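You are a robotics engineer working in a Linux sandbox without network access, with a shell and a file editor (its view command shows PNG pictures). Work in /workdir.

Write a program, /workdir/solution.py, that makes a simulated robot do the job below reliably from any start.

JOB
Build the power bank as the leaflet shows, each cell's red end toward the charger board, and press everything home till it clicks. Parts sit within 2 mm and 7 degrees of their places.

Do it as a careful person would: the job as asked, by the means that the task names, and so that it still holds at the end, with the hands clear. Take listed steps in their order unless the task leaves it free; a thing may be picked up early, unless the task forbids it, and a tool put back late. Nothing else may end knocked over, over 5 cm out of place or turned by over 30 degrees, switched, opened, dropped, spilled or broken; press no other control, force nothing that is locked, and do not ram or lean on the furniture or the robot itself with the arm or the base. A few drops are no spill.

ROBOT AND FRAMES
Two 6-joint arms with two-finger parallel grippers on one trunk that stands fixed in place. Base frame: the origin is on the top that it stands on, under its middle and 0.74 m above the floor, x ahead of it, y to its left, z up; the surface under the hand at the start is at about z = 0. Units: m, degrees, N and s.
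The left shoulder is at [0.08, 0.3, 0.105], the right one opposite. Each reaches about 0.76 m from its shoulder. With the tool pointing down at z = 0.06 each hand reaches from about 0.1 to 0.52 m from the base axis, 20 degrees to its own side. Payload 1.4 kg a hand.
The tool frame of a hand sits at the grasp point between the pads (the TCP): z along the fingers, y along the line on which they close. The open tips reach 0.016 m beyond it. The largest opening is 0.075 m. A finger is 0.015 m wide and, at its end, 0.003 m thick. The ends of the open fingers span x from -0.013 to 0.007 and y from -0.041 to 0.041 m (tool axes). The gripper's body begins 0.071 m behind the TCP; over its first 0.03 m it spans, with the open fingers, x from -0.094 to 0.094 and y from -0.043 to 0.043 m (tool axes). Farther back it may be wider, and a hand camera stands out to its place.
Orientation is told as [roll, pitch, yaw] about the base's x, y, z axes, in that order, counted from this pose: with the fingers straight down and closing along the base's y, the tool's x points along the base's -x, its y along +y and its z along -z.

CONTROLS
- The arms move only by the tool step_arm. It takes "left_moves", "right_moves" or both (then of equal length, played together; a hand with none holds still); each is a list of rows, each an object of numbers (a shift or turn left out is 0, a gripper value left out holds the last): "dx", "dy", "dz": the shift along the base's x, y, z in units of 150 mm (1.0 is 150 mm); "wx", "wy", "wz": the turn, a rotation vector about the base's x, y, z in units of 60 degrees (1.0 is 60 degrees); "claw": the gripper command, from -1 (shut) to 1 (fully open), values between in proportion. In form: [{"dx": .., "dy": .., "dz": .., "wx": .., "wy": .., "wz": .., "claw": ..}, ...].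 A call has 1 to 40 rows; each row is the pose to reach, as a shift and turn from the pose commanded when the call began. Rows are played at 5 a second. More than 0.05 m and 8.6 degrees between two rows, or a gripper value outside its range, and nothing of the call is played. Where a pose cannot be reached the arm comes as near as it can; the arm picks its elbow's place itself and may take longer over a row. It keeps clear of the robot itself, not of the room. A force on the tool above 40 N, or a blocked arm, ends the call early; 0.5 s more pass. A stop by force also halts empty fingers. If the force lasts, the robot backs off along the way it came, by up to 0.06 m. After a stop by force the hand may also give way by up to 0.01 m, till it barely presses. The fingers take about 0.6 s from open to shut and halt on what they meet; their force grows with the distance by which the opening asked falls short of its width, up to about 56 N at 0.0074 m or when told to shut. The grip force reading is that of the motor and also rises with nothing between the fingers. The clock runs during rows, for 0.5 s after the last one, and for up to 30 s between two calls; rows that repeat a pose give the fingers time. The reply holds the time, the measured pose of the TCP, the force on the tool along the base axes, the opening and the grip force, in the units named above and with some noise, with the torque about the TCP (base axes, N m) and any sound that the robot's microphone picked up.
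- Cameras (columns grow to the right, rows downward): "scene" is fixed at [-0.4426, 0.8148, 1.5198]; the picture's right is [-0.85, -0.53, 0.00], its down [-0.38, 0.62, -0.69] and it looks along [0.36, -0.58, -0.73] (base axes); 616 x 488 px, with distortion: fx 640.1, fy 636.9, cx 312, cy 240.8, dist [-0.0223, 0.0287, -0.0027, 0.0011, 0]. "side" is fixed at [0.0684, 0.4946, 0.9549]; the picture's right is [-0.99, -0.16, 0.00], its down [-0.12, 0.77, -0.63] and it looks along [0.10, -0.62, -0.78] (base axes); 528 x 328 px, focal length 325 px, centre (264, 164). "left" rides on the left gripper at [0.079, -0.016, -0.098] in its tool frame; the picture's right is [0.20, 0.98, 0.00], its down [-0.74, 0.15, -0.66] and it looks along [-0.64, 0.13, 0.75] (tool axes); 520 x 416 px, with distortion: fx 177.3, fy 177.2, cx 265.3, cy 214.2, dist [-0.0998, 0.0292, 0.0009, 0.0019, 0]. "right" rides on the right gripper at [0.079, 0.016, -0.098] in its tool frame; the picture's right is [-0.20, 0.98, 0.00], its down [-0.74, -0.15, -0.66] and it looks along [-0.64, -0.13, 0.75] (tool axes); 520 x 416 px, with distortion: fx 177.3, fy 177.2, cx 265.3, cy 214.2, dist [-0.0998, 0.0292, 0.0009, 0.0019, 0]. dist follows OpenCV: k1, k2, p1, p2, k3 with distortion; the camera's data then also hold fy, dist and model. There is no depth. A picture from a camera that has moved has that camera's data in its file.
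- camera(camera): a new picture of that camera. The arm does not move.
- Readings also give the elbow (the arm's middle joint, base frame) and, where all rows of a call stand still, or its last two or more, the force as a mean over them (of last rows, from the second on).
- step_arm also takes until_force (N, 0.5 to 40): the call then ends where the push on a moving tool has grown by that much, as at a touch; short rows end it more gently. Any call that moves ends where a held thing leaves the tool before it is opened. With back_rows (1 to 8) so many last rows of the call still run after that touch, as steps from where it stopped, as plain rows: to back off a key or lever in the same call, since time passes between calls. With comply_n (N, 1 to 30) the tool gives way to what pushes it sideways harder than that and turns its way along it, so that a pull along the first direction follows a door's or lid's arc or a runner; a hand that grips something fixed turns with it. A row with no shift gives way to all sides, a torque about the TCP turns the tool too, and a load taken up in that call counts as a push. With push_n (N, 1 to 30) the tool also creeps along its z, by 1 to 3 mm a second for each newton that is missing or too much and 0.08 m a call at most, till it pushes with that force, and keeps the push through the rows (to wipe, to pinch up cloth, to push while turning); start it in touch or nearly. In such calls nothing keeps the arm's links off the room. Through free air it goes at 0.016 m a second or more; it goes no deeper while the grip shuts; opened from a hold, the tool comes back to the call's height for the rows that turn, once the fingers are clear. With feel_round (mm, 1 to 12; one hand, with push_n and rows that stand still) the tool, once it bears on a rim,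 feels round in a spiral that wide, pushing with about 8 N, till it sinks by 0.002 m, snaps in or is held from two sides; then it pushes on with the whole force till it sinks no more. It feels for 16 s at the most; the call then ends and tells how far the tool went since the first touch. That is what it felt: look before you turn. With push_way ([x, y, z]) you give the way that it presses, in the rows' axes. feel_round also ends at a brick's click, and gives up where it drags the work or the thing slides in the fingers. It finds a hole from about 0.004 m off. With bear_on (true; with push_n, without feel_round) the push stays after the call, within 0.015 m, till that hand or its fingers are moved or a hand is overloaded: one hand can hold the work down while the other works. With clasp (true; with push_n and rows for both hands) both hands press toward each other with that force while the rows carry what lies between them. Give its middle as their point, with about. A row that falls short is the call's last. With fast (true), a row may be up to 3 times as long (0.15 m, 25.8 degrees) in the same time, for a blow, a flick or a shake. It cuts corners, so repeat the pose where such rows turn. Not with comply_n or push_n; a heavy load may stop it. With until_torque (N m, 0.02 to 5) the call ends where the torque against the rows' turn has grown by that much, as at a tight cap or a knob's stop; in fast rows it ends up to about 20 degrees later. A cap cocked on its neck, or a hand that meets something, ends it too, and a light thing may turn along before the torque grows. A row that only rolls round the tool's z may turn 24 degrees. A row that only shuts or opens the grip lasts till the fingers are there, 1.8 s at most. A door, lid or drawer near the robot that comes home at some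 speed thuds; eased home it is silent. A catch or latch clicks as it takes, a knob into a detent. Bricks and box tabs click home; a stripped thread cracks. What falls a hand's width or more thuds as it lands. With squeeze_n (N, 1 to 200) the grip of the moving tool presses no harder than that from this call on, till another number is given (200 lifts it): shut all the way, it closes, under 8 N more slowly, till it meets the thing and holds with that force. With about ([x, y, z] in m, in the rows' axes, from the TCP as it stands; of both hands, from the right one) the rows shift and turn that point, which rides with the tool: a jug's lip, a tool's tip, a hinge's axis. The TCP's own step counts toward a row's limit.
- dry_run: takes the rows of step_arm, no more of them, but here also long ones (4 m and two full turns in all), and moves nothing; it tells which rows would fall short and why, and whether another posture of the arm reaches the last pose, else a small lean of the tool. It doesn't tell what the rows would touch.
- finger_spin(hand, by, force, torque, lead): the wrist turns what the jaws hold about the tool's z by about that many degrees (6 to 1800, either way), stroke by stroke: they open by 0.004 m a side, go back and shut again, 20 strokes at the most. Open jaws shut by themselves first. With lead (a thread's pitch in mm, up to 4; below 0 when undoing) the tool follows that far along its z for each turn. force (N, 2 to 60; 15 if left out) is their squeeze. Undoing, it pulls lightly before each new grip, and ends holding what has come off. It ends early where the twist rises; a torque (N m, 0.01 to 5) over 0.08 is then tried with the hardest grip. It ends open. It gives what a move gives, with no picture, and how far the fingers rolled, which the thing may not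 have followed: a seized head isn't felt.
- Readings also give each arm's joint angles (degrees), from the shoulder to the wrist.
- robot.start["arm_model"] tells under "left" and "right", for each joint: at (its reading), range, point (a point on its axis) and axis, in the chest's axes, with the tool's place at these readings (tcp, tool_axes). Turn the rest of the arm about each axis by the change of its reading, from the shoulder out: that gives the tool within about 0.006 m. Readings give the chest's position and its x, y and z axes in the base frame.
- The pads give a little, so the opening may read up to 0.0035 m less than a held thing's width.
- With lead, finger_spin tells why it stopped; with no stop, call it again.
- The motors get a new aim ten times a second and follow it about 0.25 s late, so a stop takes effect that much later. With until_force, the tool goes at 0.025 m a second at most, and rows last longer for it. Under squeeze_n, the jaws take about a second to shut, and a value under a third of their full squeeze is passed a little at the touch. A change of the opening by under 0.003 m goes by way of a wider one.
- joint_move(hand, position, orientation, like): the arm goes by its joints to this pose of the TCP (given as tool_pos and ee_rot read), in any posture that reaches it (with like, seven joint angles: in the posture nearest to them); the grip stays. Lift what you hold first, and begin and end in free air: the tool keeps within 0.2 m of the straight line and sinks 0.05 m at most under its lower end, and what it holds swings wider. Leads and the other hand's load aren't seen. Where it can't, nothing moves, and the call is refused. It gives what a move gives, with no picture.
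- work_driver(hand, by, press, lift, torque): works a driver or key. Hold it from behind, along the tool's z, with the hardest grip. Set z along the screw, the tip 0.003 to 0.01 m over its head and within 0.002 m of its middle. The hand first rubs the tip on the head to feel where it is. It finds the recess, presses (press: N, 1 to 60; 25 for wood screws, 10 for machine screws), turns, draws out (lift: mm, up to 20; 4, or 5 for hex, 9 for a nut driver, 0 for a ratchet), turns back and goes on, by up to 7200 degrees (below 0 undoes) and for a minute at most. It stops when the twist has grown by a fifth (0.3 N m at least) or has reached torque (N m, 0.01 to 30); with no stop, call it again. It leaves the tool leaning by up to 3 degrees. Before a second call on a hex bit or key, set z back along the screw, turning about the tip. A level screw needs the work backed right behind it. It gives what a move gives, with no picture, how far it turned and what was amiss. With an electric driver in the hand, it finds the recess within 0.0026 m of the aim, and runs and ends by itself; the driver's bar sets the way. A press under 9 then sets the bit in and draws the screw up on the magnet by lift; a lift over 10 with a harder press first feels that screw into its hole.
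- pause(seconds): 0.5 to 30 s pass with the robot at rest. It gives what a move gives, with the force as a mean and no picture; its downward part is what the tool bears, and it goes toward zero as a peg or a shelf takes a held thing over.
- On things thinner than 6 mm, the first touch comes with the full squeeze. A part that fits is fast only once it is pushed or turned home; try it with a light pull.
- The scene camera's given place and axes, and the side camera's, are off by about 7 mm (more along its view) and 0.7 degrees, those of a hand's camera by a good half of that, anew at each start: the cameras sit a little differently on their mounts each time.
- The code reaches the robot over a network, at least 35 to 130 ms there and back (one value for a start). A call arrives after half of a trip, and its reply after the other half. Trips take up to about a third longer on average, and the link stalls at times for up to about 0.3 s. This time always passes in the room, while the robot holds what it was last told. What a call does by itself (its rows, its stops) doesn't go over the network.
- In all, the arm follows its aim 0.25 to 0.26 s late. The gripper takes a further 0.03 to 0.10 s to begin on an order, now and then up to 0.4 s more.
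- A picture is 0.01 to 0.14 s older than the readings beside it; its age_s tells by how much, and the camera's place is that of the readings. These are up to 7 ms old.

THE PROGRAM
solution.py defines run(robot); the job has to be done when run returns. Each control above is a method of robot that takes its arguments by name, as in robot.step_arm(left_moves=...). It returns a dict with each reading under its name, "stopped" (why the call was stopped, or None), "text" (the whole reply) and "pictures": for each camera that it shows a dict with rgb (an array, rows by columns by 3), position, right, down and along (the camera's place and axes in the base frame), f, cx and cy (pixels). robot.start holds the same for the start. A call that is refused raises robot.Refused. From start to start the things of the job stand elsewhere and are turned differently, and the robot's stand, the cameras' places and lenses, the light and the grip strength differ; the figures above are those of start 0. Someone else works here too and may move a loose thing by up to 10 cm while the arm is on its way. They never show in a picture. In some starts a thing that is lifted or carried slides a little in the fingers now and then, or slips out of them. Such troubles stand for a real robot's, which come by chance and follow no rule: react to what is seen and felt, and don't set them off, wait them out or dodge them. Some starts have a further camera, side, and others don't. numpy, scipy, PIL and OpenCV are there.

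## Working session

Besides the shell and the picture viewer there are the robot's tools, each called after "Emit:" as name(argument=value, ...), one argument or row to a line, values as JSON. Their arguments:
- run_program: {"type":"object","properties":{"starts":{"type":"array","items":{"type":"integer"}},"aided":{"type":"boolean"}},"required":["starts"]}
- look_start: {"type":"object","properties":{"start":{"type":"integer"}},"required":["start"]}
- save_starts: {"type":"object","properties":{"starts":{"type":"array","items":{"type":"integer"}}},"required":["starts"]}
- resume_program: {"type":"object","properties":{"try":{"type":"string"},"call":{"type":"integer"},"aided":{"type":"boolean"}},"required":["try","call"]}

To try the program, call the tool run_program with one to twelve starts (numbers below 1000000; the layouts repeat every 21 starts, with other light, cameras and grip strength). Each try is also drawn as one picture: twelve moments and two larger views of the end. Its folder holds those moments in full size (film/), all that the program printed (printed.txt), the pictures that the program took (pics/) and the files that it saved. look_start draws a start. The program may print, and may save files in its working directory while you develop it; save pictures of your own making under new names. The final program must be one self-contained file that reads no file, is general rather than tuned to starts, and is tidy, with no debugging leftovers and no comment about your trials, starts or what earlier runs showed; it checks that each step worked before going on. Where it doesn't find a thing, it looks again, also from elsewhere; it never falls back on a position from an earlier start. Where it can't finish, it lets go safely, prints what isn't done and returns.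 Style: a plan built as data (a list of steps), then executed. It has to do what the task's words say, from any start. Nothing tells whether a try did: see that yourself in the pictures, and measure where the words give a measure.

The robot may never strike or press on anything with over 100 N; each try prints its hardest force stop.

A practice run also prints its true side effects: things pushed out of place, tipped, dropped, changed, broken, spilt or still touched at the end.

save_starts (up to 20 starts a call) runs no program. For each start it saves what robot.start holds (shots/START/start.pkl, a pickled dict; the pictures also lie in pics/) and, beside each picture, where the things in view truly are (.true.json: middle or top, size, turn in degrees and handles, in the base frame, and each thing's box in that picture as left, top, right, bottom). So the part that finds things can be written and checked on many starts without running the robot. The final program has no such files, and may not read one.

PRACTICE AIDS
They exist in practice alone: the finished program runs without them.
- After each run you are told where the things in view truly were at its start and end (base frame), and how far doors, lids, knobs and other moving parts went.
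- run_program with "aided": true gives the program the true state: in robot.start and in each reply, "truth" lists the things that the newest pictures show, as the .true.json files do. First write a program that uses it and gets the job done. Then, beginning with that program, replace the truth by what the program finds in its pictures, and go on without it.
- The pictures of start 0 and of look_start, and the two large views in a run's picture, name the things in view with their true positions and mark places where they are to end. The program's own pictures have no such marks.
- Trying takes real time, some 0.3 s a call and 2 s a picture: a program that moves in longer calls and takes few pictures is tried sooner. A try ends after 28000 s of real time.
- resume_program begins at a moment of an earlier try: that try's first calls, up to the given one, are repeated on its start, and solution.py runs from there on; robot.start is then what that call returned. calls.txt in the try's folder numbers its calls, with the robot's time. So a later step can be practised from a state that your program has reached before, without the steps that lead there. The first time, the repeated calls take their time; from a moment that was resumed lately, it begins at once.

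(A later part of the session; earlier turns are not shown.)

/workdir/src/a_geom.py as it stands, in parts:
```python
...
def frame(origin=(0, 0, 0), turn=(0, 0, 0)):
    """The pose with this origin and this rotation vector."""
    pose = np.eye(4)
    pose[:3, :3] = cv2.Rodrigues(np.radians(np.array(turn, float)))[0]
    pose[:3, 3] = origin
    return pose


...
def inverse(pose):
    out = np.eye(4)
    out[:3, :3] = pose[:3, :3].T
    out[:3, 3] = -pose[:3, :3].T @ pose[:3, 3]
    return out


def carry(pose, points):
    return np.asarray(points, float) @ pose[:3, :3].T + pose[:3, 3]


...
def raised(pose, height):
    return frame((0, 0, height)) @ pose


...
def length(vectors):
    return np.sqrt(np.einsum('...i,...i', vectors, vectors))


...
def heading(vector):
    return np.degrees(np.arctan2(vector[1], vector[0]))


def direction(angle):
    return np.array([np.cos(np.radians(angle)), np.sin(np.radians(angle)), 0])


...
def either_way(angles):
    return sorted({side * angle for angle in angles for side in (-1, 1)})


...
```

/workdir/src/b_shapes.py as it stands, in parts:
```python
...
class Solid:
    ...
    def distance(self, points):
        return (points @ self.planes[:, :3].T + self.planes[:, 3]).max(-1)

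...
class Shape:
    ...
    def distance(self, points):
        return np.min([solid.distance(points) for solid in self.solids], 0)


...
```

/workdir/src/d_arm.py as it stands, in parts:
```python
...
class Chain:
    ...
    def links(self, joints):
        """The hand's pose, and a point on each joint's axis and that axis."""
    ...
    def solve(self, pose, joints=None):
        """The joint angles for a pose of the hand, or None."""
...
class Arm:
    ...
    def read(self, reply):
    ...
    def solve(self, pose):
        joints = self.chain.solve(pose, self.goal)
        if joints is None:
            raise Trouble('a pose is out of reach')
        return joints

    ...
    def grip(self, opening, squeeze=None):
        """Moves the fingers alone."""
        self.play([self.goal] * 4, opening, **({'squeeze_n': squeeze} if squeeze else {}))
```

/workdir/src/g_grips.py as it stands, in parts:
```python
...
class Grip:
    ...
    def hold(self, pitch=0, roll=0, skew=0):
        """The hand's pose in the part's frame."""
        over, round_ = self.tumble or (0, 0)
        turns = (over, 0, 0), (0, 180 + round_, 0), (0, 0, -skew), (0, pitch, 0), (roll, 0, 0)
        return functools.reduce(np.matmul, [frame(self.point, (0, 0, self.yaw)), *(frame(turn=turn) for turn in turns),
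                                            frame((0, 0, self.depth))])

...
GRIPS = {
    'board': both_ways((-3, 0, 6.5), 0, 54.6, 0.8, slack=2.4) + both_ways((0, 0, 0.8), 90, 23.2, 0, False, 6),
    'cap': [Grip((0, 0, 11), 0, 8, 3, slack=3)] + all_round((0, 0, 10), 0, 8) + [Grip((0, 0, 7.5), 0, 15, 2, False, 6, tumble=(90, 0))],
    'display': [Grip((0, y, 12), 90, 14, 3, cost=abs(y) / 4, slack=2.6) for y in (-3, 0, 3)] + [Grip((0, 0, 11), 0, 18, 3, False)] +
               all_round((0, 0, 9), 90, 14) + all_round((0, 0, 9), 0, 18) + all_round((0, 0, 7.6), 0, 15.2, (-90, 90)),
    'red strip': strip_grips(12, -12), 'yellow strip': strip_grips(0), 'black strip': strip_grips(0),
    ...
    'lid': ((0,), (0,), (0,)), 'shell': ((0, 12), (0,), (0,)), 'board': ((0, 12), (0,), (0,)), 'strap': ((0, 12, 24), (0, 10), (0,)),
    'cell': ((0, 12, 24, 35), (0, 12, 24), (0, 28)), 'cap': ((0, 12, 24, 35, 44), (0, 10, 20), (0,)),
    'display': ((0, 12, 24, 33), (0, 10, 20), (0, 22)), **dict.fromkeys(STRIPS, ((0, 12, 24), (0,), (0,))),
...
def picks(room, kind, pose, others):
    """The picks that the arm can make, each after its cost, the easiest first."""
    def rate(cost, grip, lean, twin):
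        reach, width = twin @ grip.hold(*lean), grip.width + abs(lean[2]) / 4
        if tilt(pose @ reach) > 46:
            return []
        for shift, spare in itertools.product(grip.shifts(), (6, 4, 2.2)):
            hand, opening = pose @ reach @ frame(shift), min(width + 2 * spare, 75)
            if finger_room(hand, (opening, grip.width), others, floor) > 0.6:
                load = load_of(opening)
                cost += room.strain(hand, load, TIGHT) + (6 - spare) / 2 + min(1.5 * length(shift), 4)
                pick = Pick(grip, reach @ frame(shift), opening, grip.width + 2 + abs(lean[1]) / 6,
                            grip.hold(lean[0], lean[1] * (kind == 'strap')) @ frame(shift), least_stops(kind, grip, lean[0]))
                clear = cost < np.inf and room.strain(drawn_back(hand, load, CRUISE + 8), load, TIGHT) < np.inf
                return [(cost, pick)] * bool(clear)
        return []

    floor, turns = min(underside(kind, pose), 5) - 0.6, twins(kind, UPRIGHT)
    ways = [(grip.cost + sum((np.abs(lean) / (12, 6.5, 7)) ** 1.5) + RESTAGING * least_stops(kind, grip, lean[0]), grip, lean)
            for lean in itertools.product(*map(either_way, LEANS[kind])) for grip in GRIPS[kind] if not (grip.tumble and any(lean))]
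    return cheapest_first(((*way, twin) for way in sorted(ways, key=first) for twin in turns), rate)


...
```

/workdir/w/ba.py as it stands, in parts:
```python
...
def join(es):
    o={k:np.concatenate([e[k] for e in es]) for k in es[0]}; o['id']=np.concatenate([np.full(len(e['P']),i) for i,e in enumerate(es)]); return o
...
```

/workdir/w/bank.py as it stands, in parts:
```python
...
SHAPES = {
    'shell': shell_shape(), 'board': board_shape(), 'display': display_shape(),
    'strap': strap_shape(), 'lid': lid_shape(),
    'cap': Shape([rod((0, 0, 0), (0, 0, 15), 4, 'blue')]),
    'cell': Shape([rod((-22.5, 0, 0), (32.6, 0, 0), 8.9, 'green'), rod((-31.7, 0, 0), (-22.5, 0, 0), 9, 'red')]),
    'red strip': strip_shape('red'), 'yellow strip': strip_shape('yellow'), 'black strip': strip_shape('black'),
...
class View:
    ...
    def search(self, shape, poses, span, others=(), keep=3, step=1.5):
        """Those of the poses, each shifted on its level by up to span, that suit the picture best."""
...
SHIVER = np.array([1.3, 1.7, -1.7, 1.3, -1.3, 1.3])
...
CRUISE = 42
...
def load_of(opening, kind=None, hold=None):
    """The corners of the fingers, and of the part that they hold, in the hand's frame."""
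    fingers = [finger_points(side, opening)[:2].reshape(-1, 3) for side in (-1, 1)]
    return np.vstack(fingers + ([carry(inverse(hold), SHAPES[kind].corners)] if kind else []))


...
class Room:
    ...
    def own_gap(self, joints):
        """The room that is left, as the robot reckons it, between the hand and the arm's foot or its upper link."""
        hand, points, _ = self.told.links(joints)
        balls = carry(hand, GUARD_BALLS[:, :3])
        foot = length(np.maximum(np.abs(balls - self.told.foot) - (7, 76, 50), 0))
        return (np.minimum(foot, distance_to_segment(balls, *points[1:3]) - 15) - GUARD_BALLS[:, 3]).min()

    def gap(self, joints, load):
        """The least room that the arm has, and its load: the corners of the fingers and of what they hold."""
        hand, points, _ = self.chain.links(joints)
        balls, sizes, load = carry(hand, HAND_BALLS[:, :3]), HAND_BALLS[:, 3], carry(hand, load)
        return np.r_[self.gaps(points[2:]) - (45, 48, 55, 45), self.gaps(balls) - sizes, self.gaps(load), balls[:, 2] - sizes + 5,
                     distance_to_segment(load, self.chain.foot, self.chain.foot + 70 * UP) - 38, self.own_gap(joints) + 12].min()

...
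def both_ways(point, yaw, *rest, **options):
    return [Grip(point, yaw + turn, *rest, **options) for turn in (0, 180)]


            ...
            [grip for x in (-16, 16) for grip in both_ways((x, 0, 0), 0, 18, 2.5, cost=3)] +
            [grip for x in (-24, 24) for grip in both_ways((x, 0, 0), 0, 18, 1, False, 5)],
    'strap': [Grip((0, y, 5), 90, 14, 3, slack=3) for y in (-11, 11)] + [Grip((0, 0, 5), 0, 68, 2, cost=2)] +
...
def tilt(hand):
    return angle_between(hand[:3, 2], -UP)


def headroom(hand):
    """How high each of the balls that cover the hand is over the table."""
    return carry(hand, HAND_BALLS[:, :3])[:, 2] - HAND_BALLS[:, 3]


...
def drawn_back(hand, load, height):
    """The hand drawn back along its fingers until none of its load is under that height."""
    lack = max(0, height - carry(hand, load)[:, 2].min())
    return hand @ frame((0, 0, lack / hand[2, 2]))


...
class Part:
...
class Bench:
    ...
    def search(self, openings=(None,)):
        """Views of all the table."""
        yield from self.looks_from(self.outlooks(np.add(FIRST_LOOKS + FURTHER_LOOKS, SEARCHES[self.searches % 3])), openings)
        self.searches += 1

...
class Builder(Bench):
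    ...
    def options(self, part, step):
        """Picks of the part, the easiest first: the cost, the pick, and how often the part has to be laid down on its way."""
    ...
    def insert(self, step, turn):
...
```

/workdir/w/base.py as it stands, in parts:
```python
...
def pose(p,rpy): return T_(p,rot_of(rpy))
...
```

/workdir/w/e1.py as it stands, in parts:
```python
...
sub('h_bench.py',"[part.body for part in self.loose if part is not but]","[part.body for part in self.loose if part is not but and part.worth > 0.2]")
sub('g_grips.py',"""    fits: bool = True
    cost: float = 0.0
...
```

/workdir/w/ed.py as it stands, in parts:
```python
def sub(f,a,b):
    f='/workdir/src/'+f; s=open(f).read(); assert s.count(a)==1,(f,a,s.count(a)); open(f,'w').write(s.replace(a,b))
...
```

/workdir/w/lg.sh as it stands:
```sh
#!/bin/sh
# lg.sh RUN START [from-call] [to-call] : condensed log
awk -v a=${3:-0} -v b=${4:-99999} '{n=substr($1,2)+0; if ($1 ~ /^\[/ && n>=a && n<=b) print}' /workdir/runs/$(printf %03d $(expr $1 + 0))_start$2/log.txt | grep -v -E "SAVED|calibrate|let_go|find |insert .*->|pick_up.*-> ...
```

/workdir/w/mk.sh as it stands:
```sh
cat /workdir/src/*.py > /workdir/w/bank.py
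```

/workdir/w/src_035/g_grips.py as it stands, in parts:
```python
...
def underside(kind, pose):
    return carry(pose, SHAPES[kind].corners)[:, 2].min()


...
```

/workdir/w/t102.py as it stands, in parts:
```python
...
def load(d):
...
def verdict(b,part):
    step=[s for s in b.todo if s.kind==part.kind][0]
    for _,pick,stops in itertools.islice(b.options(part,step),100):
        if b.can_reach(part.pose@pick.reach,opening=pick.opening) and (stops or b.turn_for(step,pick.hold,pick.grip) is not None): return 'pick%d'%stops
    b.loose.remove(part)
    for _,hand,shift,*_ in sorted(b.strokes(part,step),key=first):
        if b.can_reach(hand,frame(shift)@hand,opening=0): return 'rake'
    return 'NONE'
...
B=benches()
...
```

View /workdir/w/a.png

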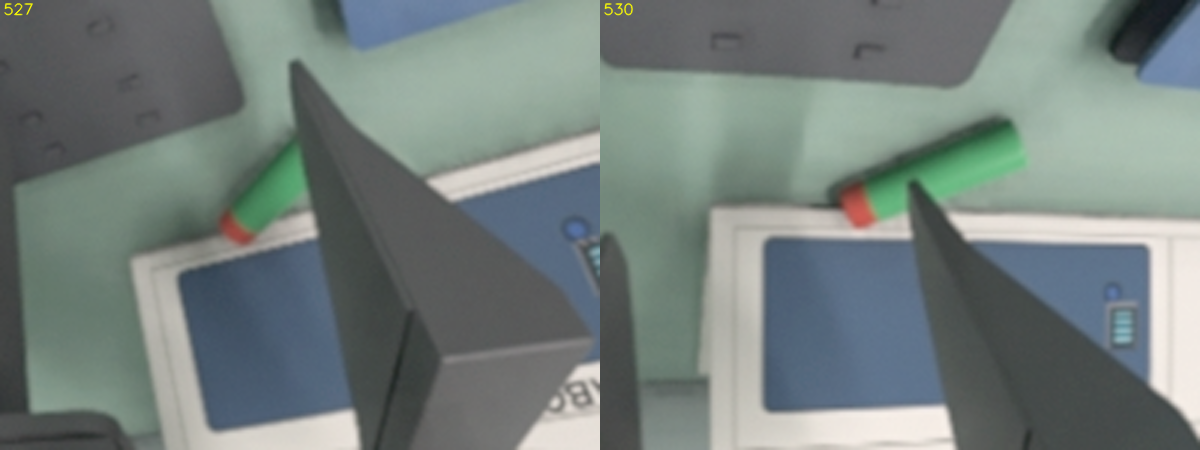

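```bash
cd /workdir/w; grep -E "^\[(70[7-9]|7[12][0-9]) " ../runs/051_start149/log.txt | grep dry | sed -E 's/right hand would fall short: //; s/the arm would meet the robot.s body/BODY/' | cut -c1-170; cat > t104.py <<'E'
from t102 import *
np.set_printoptions(precision=1,suppress=True,linewidth=200)
b0=load('/workdir/runs/051_start149'); b,n=pickle.load(open('/workdir/runs/051_start149/state_failed.pkl','rb')); b.can_reach=b0.can_reach
part=Part('cell',frame((104.7,-262.3,9.8),(0,0,62.4)),9,True); b.loose=[p for p in b.loose if p.kind!='cell']+[part]; step=b.todo[0]
for c,pick,stops in itertools.islice(b.options(part,step),30):
    h=part.pose@pick.reach; j=b.arm.chain.solve(h); up=b.arm.chain.solve(drawn_back(h,load_of(pick.opening),CRUISE))
    print('%.0f'%c,pick.grip.point,'h%.0f t%.0f'%(heading(h[:3,0]),tilt(h)),stops,'own %.1f'%b.room.own_gap(j),np.array([b.room.own_gap(x) for x in (j+SHIVER,j-SHIVER,up)]),'gap %.1f'%b.room.gap(j,load_of(pick.opening)))
E
python t104.py
```

```text
[708 1031s]    ?? dry 12 row 8, 9, 10, 11, 12 (row 8: BODY; short by 0.005 m and 0.0 degrees; no clear posture reaches the last pose from here; it does with the tool turn
[709 1031s]    ?? dry 12 row 7, 8, 9, 10, 11, 12 (row 7: BODY; short by 0.004 m and 2.0 degrees; no clear posture reaches the last pose from here; it does with the tool t
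[710 1031s]    ?? dry 10 row 6, 7, 8, 9, 10 (row 6: BODY; short by 0.004 m and 0.0 degrees; no clear posture reaches the last pose from here; it does with the tool turned
[711 1031s]    ?? dry 13 row 7, 8, 9, 10, 11, 12, 13 (row 7: BODY; short by 0.004 m and 1.0 degrees; no clear posture reaches the last pose from here; it does with the to
[713 1031s]    ?? dry 14 row 11, 12, 13, 14 (row 11: BODY; short by 0.005 m and 0.0 degrees; no clear posture reaches the last pose from here)
[714 1031s]    ?? dry 11 row 8, 9, 10 (row 8: BODY; short by 0.006 m and 0.0 degrees; another posture of the arm reaches the last pose)
[715 1031s]    ?? dry 17 row 15, 16 (row 15: BODY; short by 0.017 m and 0.0 degrees; another posture of the arm reaches the last pose)
[716 1031s]    ?? dry 16 row 13, 14, 15 (row 13: BODY; short by 0.007 m and 0.0 degrees; another posture of the arm reaches the last pose)
[717 1031s]    ?? dry 21 row 18, 19, 20 (row 18: BODY; short by 0.006 m and 0.0 degrees; another posture of the arm reaches the last pose)
[718 1031s]    ?? dry 21 row 18, 19, 20 (row 18: BODY; short by 0.006 m and 0.0 degrees; another posture of the arm reaches the last pose)
[719 1031s]    ?? dry 10 row 10 (row 10: BODY; short by 0.008 m and 1.0 degrees; no clear posture reaches the last pose from here; it does with the tool turned by [-13.0,
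[720 1031s]    ?? dry 9 row 8 (row 8: BODY; short by 0.004 m and 1.0 degrees; another posture of the arm reaches the last pose)
[721 1031s]    ?? dry 17 row 16 (row 16: BODY; short by 0.006 m and 1.0 degrees; another posture of the arm reaches the last pose)
[722 1031s]    ?? dry 16 row 15 (row 15: BODY; short by 0.004 m and 1.0 degrees; another posture of the arm reaches the last pose)
[723 1031s]    ?? dry 19 row 18 (row 18: BODY; short by 0.005 m and 1.0 degrees; another posture of the arm reaches the last pose)
[724 1031s]    ?? dry 20 row 19 (row 19: BODY; short by 0.006 m and 1.0 degrees; another posture of the arm reaches the last pose)
[726 1031s]    ?? dry 11 row 6, 7, 8, 9, 10, 11 (row 6: BODY; short by 0.007 m and 2.0 degrees; no clear posture reaches the last pose from here; it does with the tool tu
[727 1031s]    ?? dry 12 row 10, 11, 12 (row 10: BODY; short by 0.008 m and 0.0 degrees; no clear posture reaches the last pose from here; it does with the tool turned by
[728 1031s]    ?? dry 9 row 6, 7, 8, 9 (row 6: BODY; short by 0.006 m and 0.0 degrees; no clear posture reaches the last pose from here; it does with the tool turned by [
49 (24, 0, 0) h-146 t27 1 own -5.8 [-2.3 -8.  14.6] gap 6.2
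52 (24, 0, 0) h-146 t17 1 own -7.7 [-5.  -8.9  4. ] gap 4.3
57 (24, 0, 0) h-146 t24 1 own -9.1 [ -2.3 -16.    5.4] gap 2.9
61 (24, 0, 0) h-146 t12 1 own -10.2 [ -8.  -12.9  -5.7] gap 1.8
```

```bash
cd /workdir/w; cat ed.py; cp -r ../src src_051; cat > p67.py <<'E'
from ed import *
sub('g_grips',"""            [grip for x in (-24, 24) for grip in both_ways((x, 0, 0), 0, 18, 1, False, 5)],""",
"""            [grip for x in (-24, -12, 12, 24) for grip in both_ways((x, 0, 0), 0, 18, 1, False, 5)],""")
E
grep -n "def finger_points" -A22 ../src/*.py | cut -d- -f3- | head -50; grep -n "^FINGER\|^SKIN\|^SECTIONS" -A4 ../src/*.py
```

```text
def sub(f,a,b):
    f='/workdir/src/'+f; s=open(f).read(); assert s.count(a)==1,(f,a,s.count(a)); open(f,'w').write(s.replace(a,b))
def between(f,a,b,new):
    f='/workdir/src/'+f; s=open(f).read(); i=s.index(a); j=s.index(b,i) if b else len(s); open(f,'w').write(s[:i]+new+s[j:])
../src/b_shapes.py:142:def finger_points(side, opening):
    """A finger's front and back corners, inside and outside, at its tip, its knee and its root."""
    levels = ((0, 7, -6.9, 0, 2.8), (-26.7, 6.9, -29, 1.3, 7.7), (-51, 7.1, -49.6, 2.5, 17.7))
    return np.array([[(x, side * (opening / 2 + y), z) for x in (front, back) for y in (inner, outer)]
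                     for z, front, back, inner, outer in levels])


def finger_edges(opening):
    """The fingers' outline as the hand camera sees it, when nearly shut or fully open."""
    pieces = []
    for side in (-1, 1):
        tip, knee, root = finger_points(side, opening)
        inner = 2 if side < 0 or opening > 55 else 0
        for a, b, start, end, inward, step in (
                (tip[1], knee[1], 0.15, 0.85, (0, -side, 0), 2), (knee[1], root[1], 0.1, 1, (0, -side, 0), 2),
                (tip[0], tip[1], 0.35, 0.65, (-1, 0, 0), 0.2), (tip[inner], root[inner], 0.1, 0.8, (0, side, 0), 3)):
            pieces.append(line(a + start * (b - a), a + end * (b - a), inward, 'black', step))
    return Edges.joined(pieces)


def finger_skin(side):
    """Points all over a finger of the shut hand, a little longer and thicker than it looks."""
    corners = finger_points(side, 0)
../src/b_shapes.py:172:SKIN = {side: finger_skin(side) for side in (-1, 1)}
../src/b_shapes.py:173:FINGERS = {side: Shape([Solid(finger_points(side, 0)[k:k + 2].reshape(-1, 3)) for k in (0, 1)])
../src/b_shapes.py-174-           for side in (-1, 1)}
../src/b_shapes.py-175-GRIPPER = Shape([box((-70, 8), (-62, 62), (-130, -51))])
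../src/b_shapes.py-176-
../src/b_shapes.py-177-
```

```bash
cd /workdir/w; cat > p67.py <<'E'
from ed import *
sub('g_grips.py',"for x in (-24, 24) for grip in both_ways((x, 0, 0), 0, 18, 1, False, 5)],","for x in either_way((12, 24)) for grip in both_ways((x, 0, 0), 0, 18, 1, False, 5)],")
sub('g_grips.py',"(0, 12, 24), (0, 28))","(0, 12, 24), (0, 28, 45))")
sub('g_grips.py',"""        reach, width = twin @ grip.hold(*lean), grip.width + abs(lean[2]) / 4
""","""        reach, skew = twin @ grip.hold(*lean), np.radians(abs(lean[2]))
        width = (grip.width + 13 * np.sin(skew)) / np.cos(skew)
""")
sub('g_grips.py',"""for grip in GRIPS[kind] if not (grip.tumble and any(lean))]""","""for grip in GRIPS[kind]
            if not (grip.tumble and any(lean) or grip.fits and abs(lean[2]) > 30)]""")
E
python p67.py; sh mk.sh; cat > t105.py <<'E'
"""near-foot coverage"""
from t102 import *
def near_case(seed):
    rng=np.random.default_rng(seed); n=sorted(B)[seed%len(B)]; b=load(B[n]); kind=sys.argv[1]
    while True:
        P=frame(b.arm.chain.foot+rng.uniform(40**2,115**2)**.5*direction(rng.uniform(-100,100)),(0,0,rng.uniform(0,360))); P=raised(P,.7-underside(kind,P))
        c=carry(P,SHAPES[kind].corners); c=np.vstack([c,(c+c.mean(0))/2])
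        if length(c[:,:2]-b.arm.chain.foot[:2]).min()>34 and SHAPES['shell'].distance(carry(inverse(b.shell),c)).min()>15: break
    part=Part(kind,P,9); b.loose=[part]
    def can_reach(*poses,opening=None):
        for p in poses:
            j=b.arm.chain.solve(p); u=b.arm.chain.solve(drawn_back(p,load_of(opening or 20),CRUISE))
            if j is None or u is None or min(b.room.own_gap(x) for x in (j+SHIVER,j-SHIVER,u))<0: return False
        return True
    b.can_reach=can_reach
    return n,b,part
def one(seed):
    n,b,part=near_case(seed); t=time.time()
    if len(sys.argv)<4: b.strokes=lambda *a:[]
    v=verdict(b,part); m=part.middle-b.arm.chain.foot
    return v,'%d %s r%.0f b%.0f h%.0f %.0fs'%(seed,v,length(m),heading(m),(heading(part.pose[:3,0])+90)%180-90,time.time()-t)
if __name__=='__main__':
    seeds=range(int(sys.argv[2])) if ',' not in sys.argv[2] else [int(x) for x in sys.argv[2].split(',') if x]
    with mp.Pool(2) as p: R=p.map(one,seeds,1)
    print(sum(v=='NONE' for v,_ in R),'of',len(R)); print('; '.join(sorted((s for v,s in R if v in ('NONE','rake')),key=lambda s:int(s.split()[3][1:]))))
E
time timeout 280 python t105.py cell 60; time timeout 140 python t105.py cap 40;  time timeout 140 python t105.py display 40
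```

```text
8 of 60
54 NONE r92 b-83 h-16 5s; 3 NONE r92 b-81 h-24 5s; 48 NONE r64 b-79 h31 5s; 38 NONE r86 b-50 h79 9s; 2 NONE r69 b-40 h-67 12s; 19 NONE r82 b85 h-81 9s; 12 NONE r68 b89 h68 6s; 8 NONE r75 b98 h-65 7s
12 of 40
25 NONE r59 b-100 h78 4s; 29 NONE r69 b-74 h7 7s; 22 NONE r77 b-60 h32 8s; 3 NONE r52 b-53 h-72 4s; 36 NONE r61 b-20 h-38 5s; 30 NONE r66 b-14 h33 12s; 34 NONE r41 b74 h87 4s; 7 NONE r95 b79 h-81 5s; 19 NONE r81 b85 h-81 5s; 12 NONE r68 b89 h68 4s; 1 NONE r87 b90 h52 5s; 8 NONE r74 b97 h-65 5s
12 of 40
25 NONE r59 b-100 h78 3s; 29 NONE r69 b-74 h7 5s; 17 NONE r107 b-68 h21 3s; 22 NONE r77 b-60 h32 5s; 3 NONE r52 b-53 h-72 3s; 2 NONE r69 b-40 h-67 4s; 36 NONE r61 b-20 h-38 3s; 7 NONE r95 b79 h-81 4s; 19 NONE r81 b85 h-81 4s; 12 NONE r68 b89 h68 3s; 1 NONE r87 b90 h52 4s; 8 NONE r74 b97 h-65 3s
real	1m17.298s
user	2m28.595s
sys	0m0.108s

real	0m57.595s
user	1m51.403s
sys	0m0.100s

real	0m48.877s
user	1m36.081s
sys	0m0.104s
```

```bash
cd /workdir; X='fused|choose_shell|dry|recover|resting' W=175 sh w/lg.sh 51 143 90 345 | grep -v -E "make_up|glide|settle" | cut -c1-150 | head -80
```

```text
92 grip 0 15 13.4
96 FORCED FLIP 75
97 MISHAP the held thing left the tool
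98 grip 0 0.0
112 locate Fit(P(165.3,-78.9,6.9 h26.1 t0.1) s1.00 v1.00) EST (-263.4,-75.7,3.9) y108 t180 TRUE (-263.0,-75.1,3.0) y-72 t180 foot0
113 choose first strap Pick(P(-0.0,11.0,3.2 h90.0 t0.0) y90 w14 o26 (0, 180))) 
117 close_in Fit(P(165.0,-78.1,6.7 h26.2 t0.1) s0.94 v1.00)
117 STRAPS [([0.307, -0.644, 0.013], 0, [0.01, 0.016]), ([0.155, -0.078, 0.003], 180, [0.0, 0.006])]
119 grip 0 15 13.5
125 sight_held v125 True s0.93 v0.46) held P(-10.3,-0.0,-3.3 h-90.0 t0.3) EST (175.2,-285.2,44.2) y-112 t180 TRUE (172.2,-283.7,44.0) y68 t180 foot41
128 grip 24 24.4
129 put_down first strap 
141 locate Fit(P(14.1,-543.0,6.8 h-15.7 t0.1) s1.00 v1.00) EST (176.3,-287.6,3.8) y67 t180 TRUE (174.7,-287.1,3.0) y67 t180 foot0
142 choose first strap Pick(P(-3.8,0.0,-0.2 h180.0 t42.0) y0 w68 o75 (0, 222))) 
154 close_in Fit(P(13.5,-542.2,6.7 h-15.9 t0.0) s0.92 v1.00)
154 STRAPS [([0.307, -0.644, 0.013], 0, [0.01, 0.016]), ([0.006, -0.541, 0.003], 180, [0.0, 0.006])]
156 grip 0 15 0.0
157 grip 75 74.8
157 MISHAP the grip on the strap failed
158 grip 77.80 74.8
171 locate Fit(P(14.3,-542.7,6.9 h-15.7 t0.0) s0.98 v1.00) EST (176.0,-287.4,3.9) y67 t180 TRUE (174.7,-287.1,3.0) y67 t180 foot0
172 choose first strap Pick(P(-3.8,0.0,-0.2 h180.0 t42.0) y0 w68 o75 (0, 222))) 
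177 close_in Fit(P(13.9,-542.4,6.8 h-15.9 t0.0) s0.87 v1.00)
177 STRAPS [([0.307, -0.644, 0.013], 0, [0.01, 0.016]), ([0.006, -0.541, 0.003], 180, [0.0, 0.006])]
179 grip 0 15 0.0
180 grip 75 74.4
180 MISHAP the grip on the strap failed
181 grip 77.40 74.4
194 locate Fit(P(14.4,-542.7,6.9 h-15.7 t0.0) s0.79 v1.00) EST (176.0,-287.3,3.9) y67 t180 TRUE (174.7,-287.1,3.0) y67 t180 foot0
195 choose first strap Pick(P(-3.8,0.0,-0.2 h180.0 t42.0) y0 w68 o75 (0, 222))) 
199 close_in Fit(P(14.4,-542.6,6.7 h-15.8 t0.0) s0.86 v1.00)
199 STRAPS [([0.307, -0.644, 0.013], 0, [0.01, 0.016]), ([0.006, -0.541, 0.003], 180, [0.0, 0.006])]
201 grip 0 15 0.1
202 grip 75 74.8
202 MISHAP the grip on the strap failed
203 grip 77.80 74.8
218 locate Fit(P(14.4,-542.8,6.9 h-15.7 t0.0) s0.79 v1.00) EST (176.1,-287.3,3.9) y67 t180 TRUE (174.7,-287.1,3.0) y67 t180 foot0
219 choose first strap Pick(P(-3.8,0.0,-0.2 h180.0 t42.0) y0 w68 o75 (0, 222))) 
223 close_in Fit(P(14.3,-542.6,6.7 h-15.6 t0.0) s0.84 v1.00)
223 STRAPS [([0.307, -0.644, 0.013], 0, [0.01, 0.016]), ([0.006, -0.541, 0.003], 180, [0.0, 0.006])]
225 grip 0 15 0.1
226 grip 75 74.8
226 MISHAP the grip on the strap failed
227 grip 77.80 74.8
240 locate Fit(P(14.4,-542.7,6.9 h-15.7 t0.0) s0.93 v1.00) EST (176.1,-287.3,3.9) y67 t180 TRUE (174.7,-287.1,3.0) y67 t180 foot0
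241 choose first strap Pick(P(-0.0,-10.9,3.2 h-90.0 t6.0) y90 w14 o26 (0, 174))) 
247 close_in Fit(P(13.4,-543.9,7.0 h-15.7 t0.0) s0.94 v1.00)
247 STRAPS [([0.307, -0.644, 0.013], 0, [0.01, 0.016]), ([0.006, -0.541, 0.003], 180, [0.0, 0.006])]
249 grip 0 15 13.4
250 !! stopped in row 4 (right hand): the held thing left the tool; the commanded pose is now the measured one ['stopped in row 4 (right hand): the he
250 MISHAP stopped in row 4 (right hand): the held thing left the tool; the commanded pose is now the measured one
251 grip 0 0.4
264 locate Fit(P(12.1,-542.6,6.9 h165.4 t0.0) s0.89 v1.00) EST (175.6,-289.6,3.9) y-112 t180 TRUE (173.5,-289.0,3.0) y68 t180 foot0
265 choose first strap Pick(P(0.0,11.1,3.2 h90.0 t6.0) y90 w14 o26 (0, 186))) 
269 close_in Fit(P(12.3,-543.0,6.9 h165.5 t0.0) s0.91 v1.00)
269 STRAPS [([0.307, -0.644, 0.013], 0, [0.01, 0.016]), ([0.004, -0.54, 0.003], 180, [0.0, 0.006])]
271 grip 0 15 13.6
276 sight_held v276 True s0.85 v0.40) held P(-10.7,-0.0,-4.7 h-90.0 t6.0) EST (192.7,-216.2,44.4) y-97 t180 TRUE (191.7,-216.8,44.0) y82 t180 foot40
279 grip 24 23.6
280 put_down first strap 
292 locate Fit(P(88.1,-544.3,6.6 h-0.0 t0.0) s0.78 v1.00) EST (187.4,-214.5,3.6) y82 t180 TRUE (186.0,-214.0,3.0) y82 t180 foot0
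293 choose first strap Pick(P(3.8,-0.0,-0.2 h180.0 t42.0) y0 w68 o75 (0, 138))) 
298 close_in Fit(P(89.8,-544.4,7.7 h0.1 t0.1) s0.99 v1.00)
298 STRAPS [([0.307, -0.644, 0.013], 0, [0.01, 0.016]), ([0.08, -0.542, 0.003], 180, [0.0, 0.006])]
301 grip 0 15 66.9
306 sight_held v306 True s0.84 v0.93) held P(3.4,0.0,-2.4 h0.0 t42.1) EST (222.8,-266.6,51.2) y-109 t100 TRUE (221.1,-266.4,51.0) y74 t99 foot43
309 grip 78 74.6
310 put_down first strap 
322 locate Fit(P(48.9,-592.7,6.8 h-12.1 t77.9) s0.91 v1.00) EST (229.1,-262.5,7.4) y70 t78 TRUE (227.7,-262.2,7.0) y-112 t78 foot-1
323 choose first strap Pick(P(-1.6,0.0,3.4 h180.0 t54.0) y0 w68 o75 (0, 54))) 
327 close_in Fit(P(49.0,-593.9,7.2 h-12.5 t77.8) s0.92 v1.00)
327 STRAPS [([0.307, -0.644, 0.013], 0, [0.01, 0.016]), ([0.038, -0.59, 0.007], 78, [-0.001, 0.014])]
329 grip 0 15 67.2
334 sight_held v334 True s0.90 v0.83) held P(-4.6,0.0,1.5 h180.0 t53.8) EST (-297.8,-130.9,47.2) y83 t16 TRUE (-296.8,-128.9,47.0) y-98 t15 foot42
338 grip 78 75.1
339 put_down first strap 
```

```bash
cd /workdir/w; cat > moved.py <<'E'
"""moved.py RUN_START regex: when things truly moved"""
import pickle,glob,sys,re
sys.path.insert(0,'/workdir/w')
from bank import *
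r,s=sys.argv[1].split('_'); last={}
for f in sorted(glob.glob('/workdir/runs/%03d_start%s/v*.pkl'%(int(r),s)),key=lambda f:int(f.split('/v')[-1][:-4])):
    v=pickle.load(open(f,'rb'))
    for t in v.truth or []:
        if re.search(sys.argv[2],t['name']):
            c=1000*np.array(t['centre']); L=last.setdefault(t['name'],[])
            if min((length(c-o) for o in L),default=9)>1.5: L.append(c); print(v.n,t['name'],c,t['yaw'],t['tilt'],'hand',v.hand[:3,3].round(),'t%.0f'%tilt(v.hand))
E
python moved.py 51_142 'board|yellow'; X='fused|choose_shell|dry|recover|resting' W=175 sh lg.sh 51 142 90 235 | grep -E "choose|MISHAP|FORCED|locate|put_down|F \[.*[4-9]\.[0-9]" | cut -c1-150 | head -40
```

```text
3 yellow contact strip [ 365. -124.   14.] -13.0 0 hand [ 202. -161.  109.] t1
3 charger board [242. -70.  18.] -103.0 0 hand [ 202. -161.  109.] t1
125 charger board [232. -69.  26.] -104.0 30 hand [100.   4.  21.] t37
128 charger board [234. -70.  25.] -104.0 26 hand [102.   3.  21.] t37
131 charger board [238. -72.  20.] -103.0 8 hand [104.   1.  20.] t36
141 yellow contact strip [ 369. -126.   14.] -13.0 0 hand [194.  20.  44.] t1
141 charger board [242. -75.  18.] -89.0 0 hand [194.  20.  44.] t1
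150 green port board [338.  25.  15.] -90.0 0 hand [231.  34.  48.] t1
156 charger board [234. -74.  26.] -94.0 34 hand [100.   8.  22.] t43
159 yellow contact strip [ 371. -126.   14.] -13.0 0 hand [101.   7.  21.] t42
162 charger board [235. -75.  27.] -92.0 36 hand [101.   6.  21.] t42
173 yellow contact strip [ 373. -127.   14.] -13.0 0 hand [194. -21.  49.] t0
173 charger board [260. -79.  18.] -92.0 0 hand [194. -21.  49.] t0
382 yellow contact strip [ 375. -126.   14.] -14.0 0 hand [ 172. -102.   51.] t0
382 charger board [262. -77.  18.] -92.0 0 hand [ 172. -102.   51.] t0
94 FORCED FLIP 75
95 MISHAP the held thing left the tool
107 locate None 
119 locate Fit(P(99.4,2.7,1.0 h178.3 t0.0) s0.91 v1.00) EST (-135.2,287.2,4.0) y178 t0 TRUE (-137.0,286.0,3.0) y179 t0 foot0
120 choose first strap Pick(P(3.5,-0.0,6.5 h-0.0 t36.0) y0 w68 o75 (0, 36))) 
134 MISHAP the grip on the strap failed
150 locate Fit(P(97.4,8.3,0.7 h169.8 t0.0) s1.00 v0.96) EST (-137.1,292.7,3.7) y170 t0 TRUE (-139.0,291.0,3.0) y170 t0 foot0
151 choose first strap Pick(P(3.8,-0.0,9.4 h-0.0 t42.0) y0 w68 o75 (0, 42))) 
161 settle P(102.7,6.5,18.4 h169.6 t42.0) err [-1.11 -0.28 2.42] F [-1.1 1.7 4.3]
163 glide P(95.5,8.0,9.9 h169.6 t42.0) err [2.23 0.2 7.05] F [-3.9 -1.4 5.7]
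163 make_up P(95.5,8.0,9.9 h169.6 t42.0) 1.60 err [2.23 0.2 7.05] F [-3.9 -1.4 5.7]
165 MISHAP the grip on the strap failed
183 locate Fit(P(99.5,18.7,1.0 h170.3 t0.2) s0.86 v1.00) EST (-135.0,303.2,4.0) y170 t0 TRUE (-137.0,301.0,3.0) y170 t0 foot0
186 choose first strap Pick(P(0.1,-11.0,4.6 h90.0 t10.0) y90 w14 o22 ())) 
199 FORCED FLIP 75
200 MISHAP the held thing left the tool
217 locate Fit(P(40.4,-548.6,0.7 h179.7 t0.0) s1.00 v1.00) EST (-196.3,-264.0,3.7) y179 t0 TRUE (-195.0,-266.0,3.0) y0 t0 foot0
220 choose first strap Pick(P(0.0,11.0,2.0 h-90.0 t0.0) y90 w14 o26 ())) 
230 FORCED FLIP 75
231 MISHAP the held thing left the tool
```

```bash
cd /workdir; for s in 149 150; do Z=0 X='fused|choose_shell|dry|recover|resting' W=175 sh w/lg.sh 51 $s 128 175 | cut -c1-165; echo; done
```

```text
134 close_in Fit(P(76.5,-73.8,1.2 h77.3 t0.0) s1.00 v1.00)
137 make_up P(75.6,-72.4,9.8 h-57.7 t35.0) 1.60 err [ 0.15 0.8 0.12] F [-0.6 -0.8 -0.3]
138 grip 0 15 7.0
144 sight_held v144 True s1.00 v0.42) held P(6.8,0.0,5.4 h180.0 t34.8) EST (-69.1,-11.7,49.1) y75 t0 TRUE (-68.4,-11.6,49.0) y118 t0 foot41
147 sight_held v147 True s0.88 v0.44) held P(7.1,0.0,5.8 h180.0 t34.7) EST (-68.3,-10.7,28.6) y75 t0 TRUE (-68.4,-10.6,29.0) y118 t0 foot21
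150 sight_held v150 True s1.00 v0.44) held P(7.2,0.0,6.0 h180.0 t34.7) EST (-68.4,-10.4,29.5) y75 t0 TRUE (-67.4,-9.7,30.0) y117 t0 foot22
153 glide P(233.8,-206.1,23.5 h166.0 t34.3) err [-0.05 0.7 0.16] F [ 0.4 -0.7 -1.4]
154 sight_held v154 True s0.00 v0.00) held P(7.4,0.0,1.0 h180.0 t34.5) EST (-69.2,-13.6,26.8) y75 t0 TRUE (-68.2,-10.8,23.0) y118 t0 foot15
154 kept_in_grip -> False 
154 MISHAP the cap does not go in
155 grip 0 7.0
161 sight_held v161 True s0.93 v0.42) held P(7.7,0.0,4.3 h180.0 t34.1) EST (-69.0,-10.5,47.5) y180 t1 TRUE (-69.3,-7.6,46.0) y-138 t1 foot38
164 sight_held v164 True s0.93 v0.42) held P(7.6,0.0,4.3 h180.0 t34.1) EST (-69.3,-12.0,29.7) y180 t0 TRUE (-69.4,-10.6,29.0) y-138 t0 foot21
166 sight_held v166 True s0.93 v0.42) held P(7.6,0.0,4.3 h180.0 t34.0) EST (-68.2,-12.0,29.9) y-180 t0 TRUE (-68.4,-10.6,29.0) y-138 t1 foot21
167 glide P(228.9,-201.0,26.0 h-88.6 t33.6) err [ 0.61 -0.24 -0.01] F [-0.3 0.4 -1.2]
170 sight_held v170 True s0.00 v0.00) held P(7.6,0.0,4.3 h180.0 t34.0) EST (-68.4,-11.5,23.4) y180 t0 TRUE (-68.4,-11.6,23.0) y-138 t1 foot15
171 grip 11 10.9
173 seems_placed button cap -> True 

133 locate Fit(P(499.0,-365.6,0.7 h136.8 t0.0) s1.00 v1.00) EST (91.2,215.0,7.3) y-131 t0 TRUE (89.9,215.0,8.0) y89 t0 foot0
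136 choose button cap Pick(P(-0.4,-0.4,8.1 h45.0 t12.0) y0 w8 o20 ())) 
141 close_in Fit(P(499.4,-364.9,0.7 h137.8 t0.1) s1.00 v1.00)
142 make_up P(500.0,-364.9,8.7 h-177.2 t12.0) 1.60 err [ 0.88 0.63 0.97] F [-1.2 0.5 0.9]
143 grip 0 15 6.7
149 sight_held v149 True s1.00 v0.42) held P(3.2,0.0,9.3 h180.0 t11.9) EST (-69.6,-8.8,47.1) y120 t0 TRUE (-68.6,-9.6,48.0) y113 t1 foot40
152 sight_held v152 True s1.00 v0.42) held P(3.1,0.0,9.2 h180.0 t11.8) EST (-68.3,-11.4,29.0) y120 t0 TRUE (-68.4,-12.6,29.0) y113 t1 foot21
153 glide P(279.4,-196.3,23.8 h-152.2 t11.6) err [ 2.42 1.05 2.78] F [ 0.1 -0.2 0.6]
154 glide P(279.4,-196.3,23.8 h-152.2 t11.6) err [ 1.52 1.93 2.75] F [-0.5 0.2 2.2]
154 lower -> False 
154 MISHAP the cap does not go in
155 grip 0 6.7
161 sight_held v161 True s0.93 v0.42) held P(3.0,0.0,9.3 h180.0 t11.7) EST (-67.7,-14.7,46.0) y120 t0 TRUE (-66.3,-15.5,47.0) y113 t1 foot39
164 sight_held v164 True s1.00 v0.42) held P(3.0,0.0,9.3 h180.0 t11.7) EST (-69.4,-10.7,29.8) y120 t0 TRUE (-68.5,-11.6,31.0) y113 t1 foot23
166 sight_held v166 True s1.00 v0.42) held P(3.0,0.0,9.4 h180.0 t11.7) EST (-69.3,-10.7,29.9) y120 t0 TRUE (-68.4,-12.6,31.0) y113 t1 foot23
169 sight_held v169 True s1.00 v0.42) held P(3.0,0.0,9.4 h180.0 t11.7) EST (-68.1,-10.6,29.8) y120 t0 TRUE (-67.5,-11.5,31.0) y113 t1 foot23
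172 sight_held v172 True s1.00 v0.42) held P(3.0,0.0,9.3 h180.0 t11.6) EST (-69.3,-10.5,28.6) y120 t0 TRUE (-68.5,-11.6,30.0) y113 t1 foot22
175 sight_held v175 True s1.00 v0.42) held P(3.0,0.0,9.4 h180.0 t11.6) EST (-67.9,-11.9,29.3) y120 t0 TRUE (-67.4,-13.5,30.0) y113 t2 foot22
```

```bash
cd /workdir/w; python - <<'E'
from t102 import *
np.set_printoptions(precision=0,suppress=True,linewidth=200)
b=load('/workdir/runs/051_start142')
for n in (125,156):
    v=pickle.load(open('/workdir/runs/051_start142/v%d.pkl'%n,'rb')); h,pts,ax=b.arm.chain.links(v.joints)
    print(v.joints); print(pts[2:],(100*ax[2:])); print('in hand',carry(inverse(h),pts[2:])); print(headroom(h))
    print('board in hand',carry(inverse(h),[(242,-70,22),(220,-65,22),(265,-75,22)]))
E
python show.py 51_142 125,156 @242,-70,20,90 raw
```

```text
[ 58.  31. 101.  68.  57.  53.]
[[ 138. -167.  332.]
 [ 256.   20.  211.]
 [ 263.   29.  128.]
 [ 222.   -1.  113.]] [[-85.  53.  -1.]
 [-85.  53.  -1.]
 [-50. -80.  34.]
 [-60.   3. -80.]]
in hand [[ 152. -168. -276.]
 [ -11.   23. -245.]
 [ -66.   32. -182.]
 [ -43.   -0. -147.]]
[124.  34.  49.  49.  37.  36.  27.  26.]
board in hand [[-115.  -69.  -87.]
 [ -97.  -65.  -74.]
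 [-133.  -73. -101.]]
[ 55.  31. 106.  64.  50.  57.]
[[ 144. -172.  333.]
 [ 266.    2.  196.]
 [ 273.   11.  113.]
 [ 228.  -15.  101.]] [[-82.  57.  -1.]
 [-82.  57.  -1.]
 [-53. -77.  35.]
 [-66.  13. -74.]]
in hand [[ 155. -168. -281.]
 [  -3.   24. -240.]
 [ -63.   33. -182.]
 [ -43.   -0. -147.]]
[124.  24.  43.  43.  32.  32.  19.  19.]
board in hand [[-113.  -52. -105.]
 [ -97.  -51.  -89.]
 [-130.  -52. -121.]]
```

View /workdir/runs/051_start142/film.png

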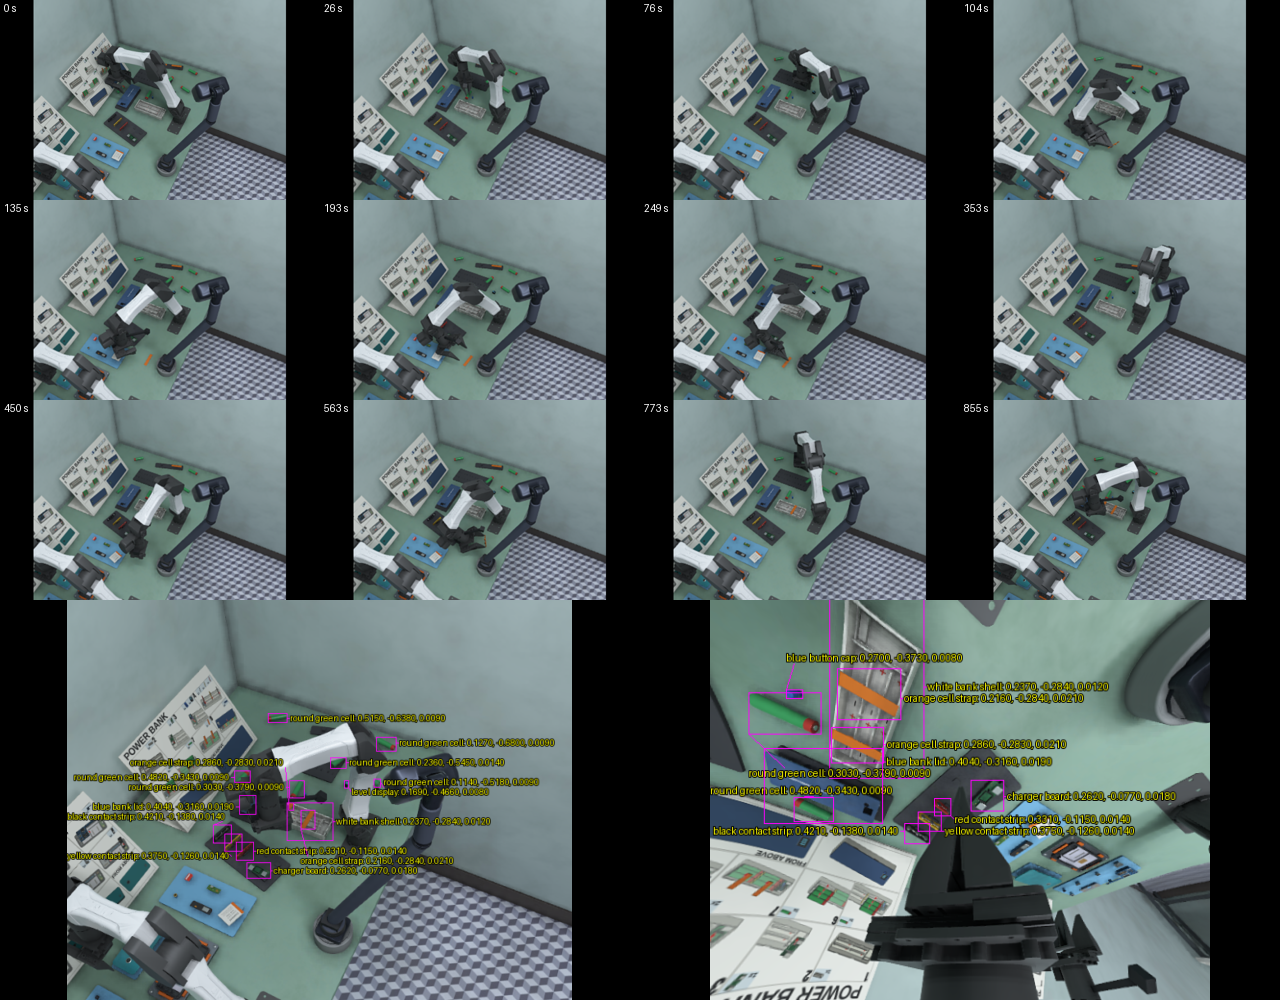

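```bash
cd /workdir/w; cat > t106.py <<'E'
from t102 import *
np.set_printoptions(precision=0,suppress=True,linewidth=200)
rows=[]
for f in glob.glob('/workdir/runs/0[45]*/log.txt'):
    d=f[:-8]
    if int(d.split('/')[-1][:3])<46: continue
    lastv=None; L=open(f).read().split('\n')
    for i,l in enumerate(L):
        if 'close_in' in l: lastv=int(l[1:].split()[0])
        m=re.search(r'make_up P\(([-\d.]+),([-\d.]+),([-\d.]+) h([-\d.]+) t([\d.]+)\) 1.60.*err \[(.*?)\] F \[(.*?)\]',l)
        if m and float(m[5])>30 and lastv:
            try: v=pickle.load(open(d+'/v%d.pkl'%lastv,'rb'))
            except Exception: continue
            e=np.array(m[6].split(),float); F=np.array(m[7].split(),float); g=re.search(r'-> None ([\d.]+) at',L[i+1])
            pitch=np.degrees(np.arcsin(v.hand[2,0])); roll=np.degrees(np.arcsin(v.hand[2,1]))
            rows.append((pitch,'%s %d p%.0f r%.0f o%.0f z%.1f ez%.1f Fz%.1f g%s'%(d[-12:],lastv,pitch,roll,v.opening,float(m[3]),e[2],F[2],g and g[1])))
print('\n'.join(r for p,r in sorted(rows) if p>33 or p<-38))
E
python t106.py
```

```text
051_start143 298 p-42 r0 o75 z7.9 ez-0.4 Fz-0.4 g66.9
051_start142 283 p-42 r0 o75 z7.7 ez0.6 Fz1.1 gNone
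051_start141 263 p-42 r-0 o74 z7.6 ez0.7 Fz3.6 g66.7
050_start131 417 p-42 r-0 o75 z9.3 ez0.9 Fz-0.6 g61.1
047_start120 582 p-42 r0 o75 z7.4 ez0.1 Fz0.0 g61.1
051_start142 304 p-42 r0 o75 z7.7 ez0.4 Fz0.5 g66.6
/046_start91 157 p-42 r-0 o21 z8.8 ez0.4 Fz0.3 g7.0
/046_start91 215 p-42 r-0 o21 z8.8 ez0.7 Fz0.2 g7.0
/046_start84 163 p35 r7 o21 z9.5 ez1.9 Fz-1.0 g6.5
051_start142 333 p36 r0 o75 z5.5 ez0.4 Fz1.4 g66.8
051_start142 131 p36 r-1 o75 z7.4 ez6.6 Fz5.0 g0.0
047_start112 153 p36 r-0 o21 z6.8 ez-0.2 Fz-0.1 g6.8
050_start131 229 p36 r-0 o21 z6.9 ez0.9 Fz-0.2 g6.9
050_start223 248 p36 r-1 o20 z6.8 ez0.2 Fz-0.1 g6.8
050_start211 325 p36 r-0 o21 z6.8 ez0.9 Fz0.2 g6.7
051_start143 154 p41 r-0 o75 z6.8 ez20.2 Fz15.8 g0.0
051_start141 169 p42 r-0 o75 z7.0 ez2.7 Fz4.2 gNone
051_start141 191 p42 r-0 o74 z7.0 ez4.3 Fz5.0 g0.1
051_start143 177 p42 r-0 o75 z6.9 ez5.8 Fz5.4 g0.0
051_start141 146 p42 r-0 o75 z7.3 ez1.2 Fz4.9 gNone
050_start132 456 p42 r0 o75 z6.6 ez1.7 Fz4.0 g61.0
051_start143 199 p42 r0 o75 z6.9 ez5.9 Fz3.9 g0.1
051_start141 213 p42 r-0 o75 z6.9 ez4.4 Fz4.5 g0.5
051_start140 250 p42 r-0 o75 z6.7 ez5.0 Fz5.1 g0.0
051_start140 182 p42 r-0 o75 z6.8 ez4.1 Fz4.4 g0.8
051_start140 204 p42 r-0 o75 z6.7 ez4.8 Fz4.5 g0.1
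051_start140 228 p42 r-0 o75 z6.7 ez4.8 Fz3.9 g0.2
051_start143 223 p42 r0 o75 z6.9 ez6.0 Fz4.8 g0.1
051_start142 162 p42 r0 o75 z9.9 ez7.0 Fz5.7 g0.0
```

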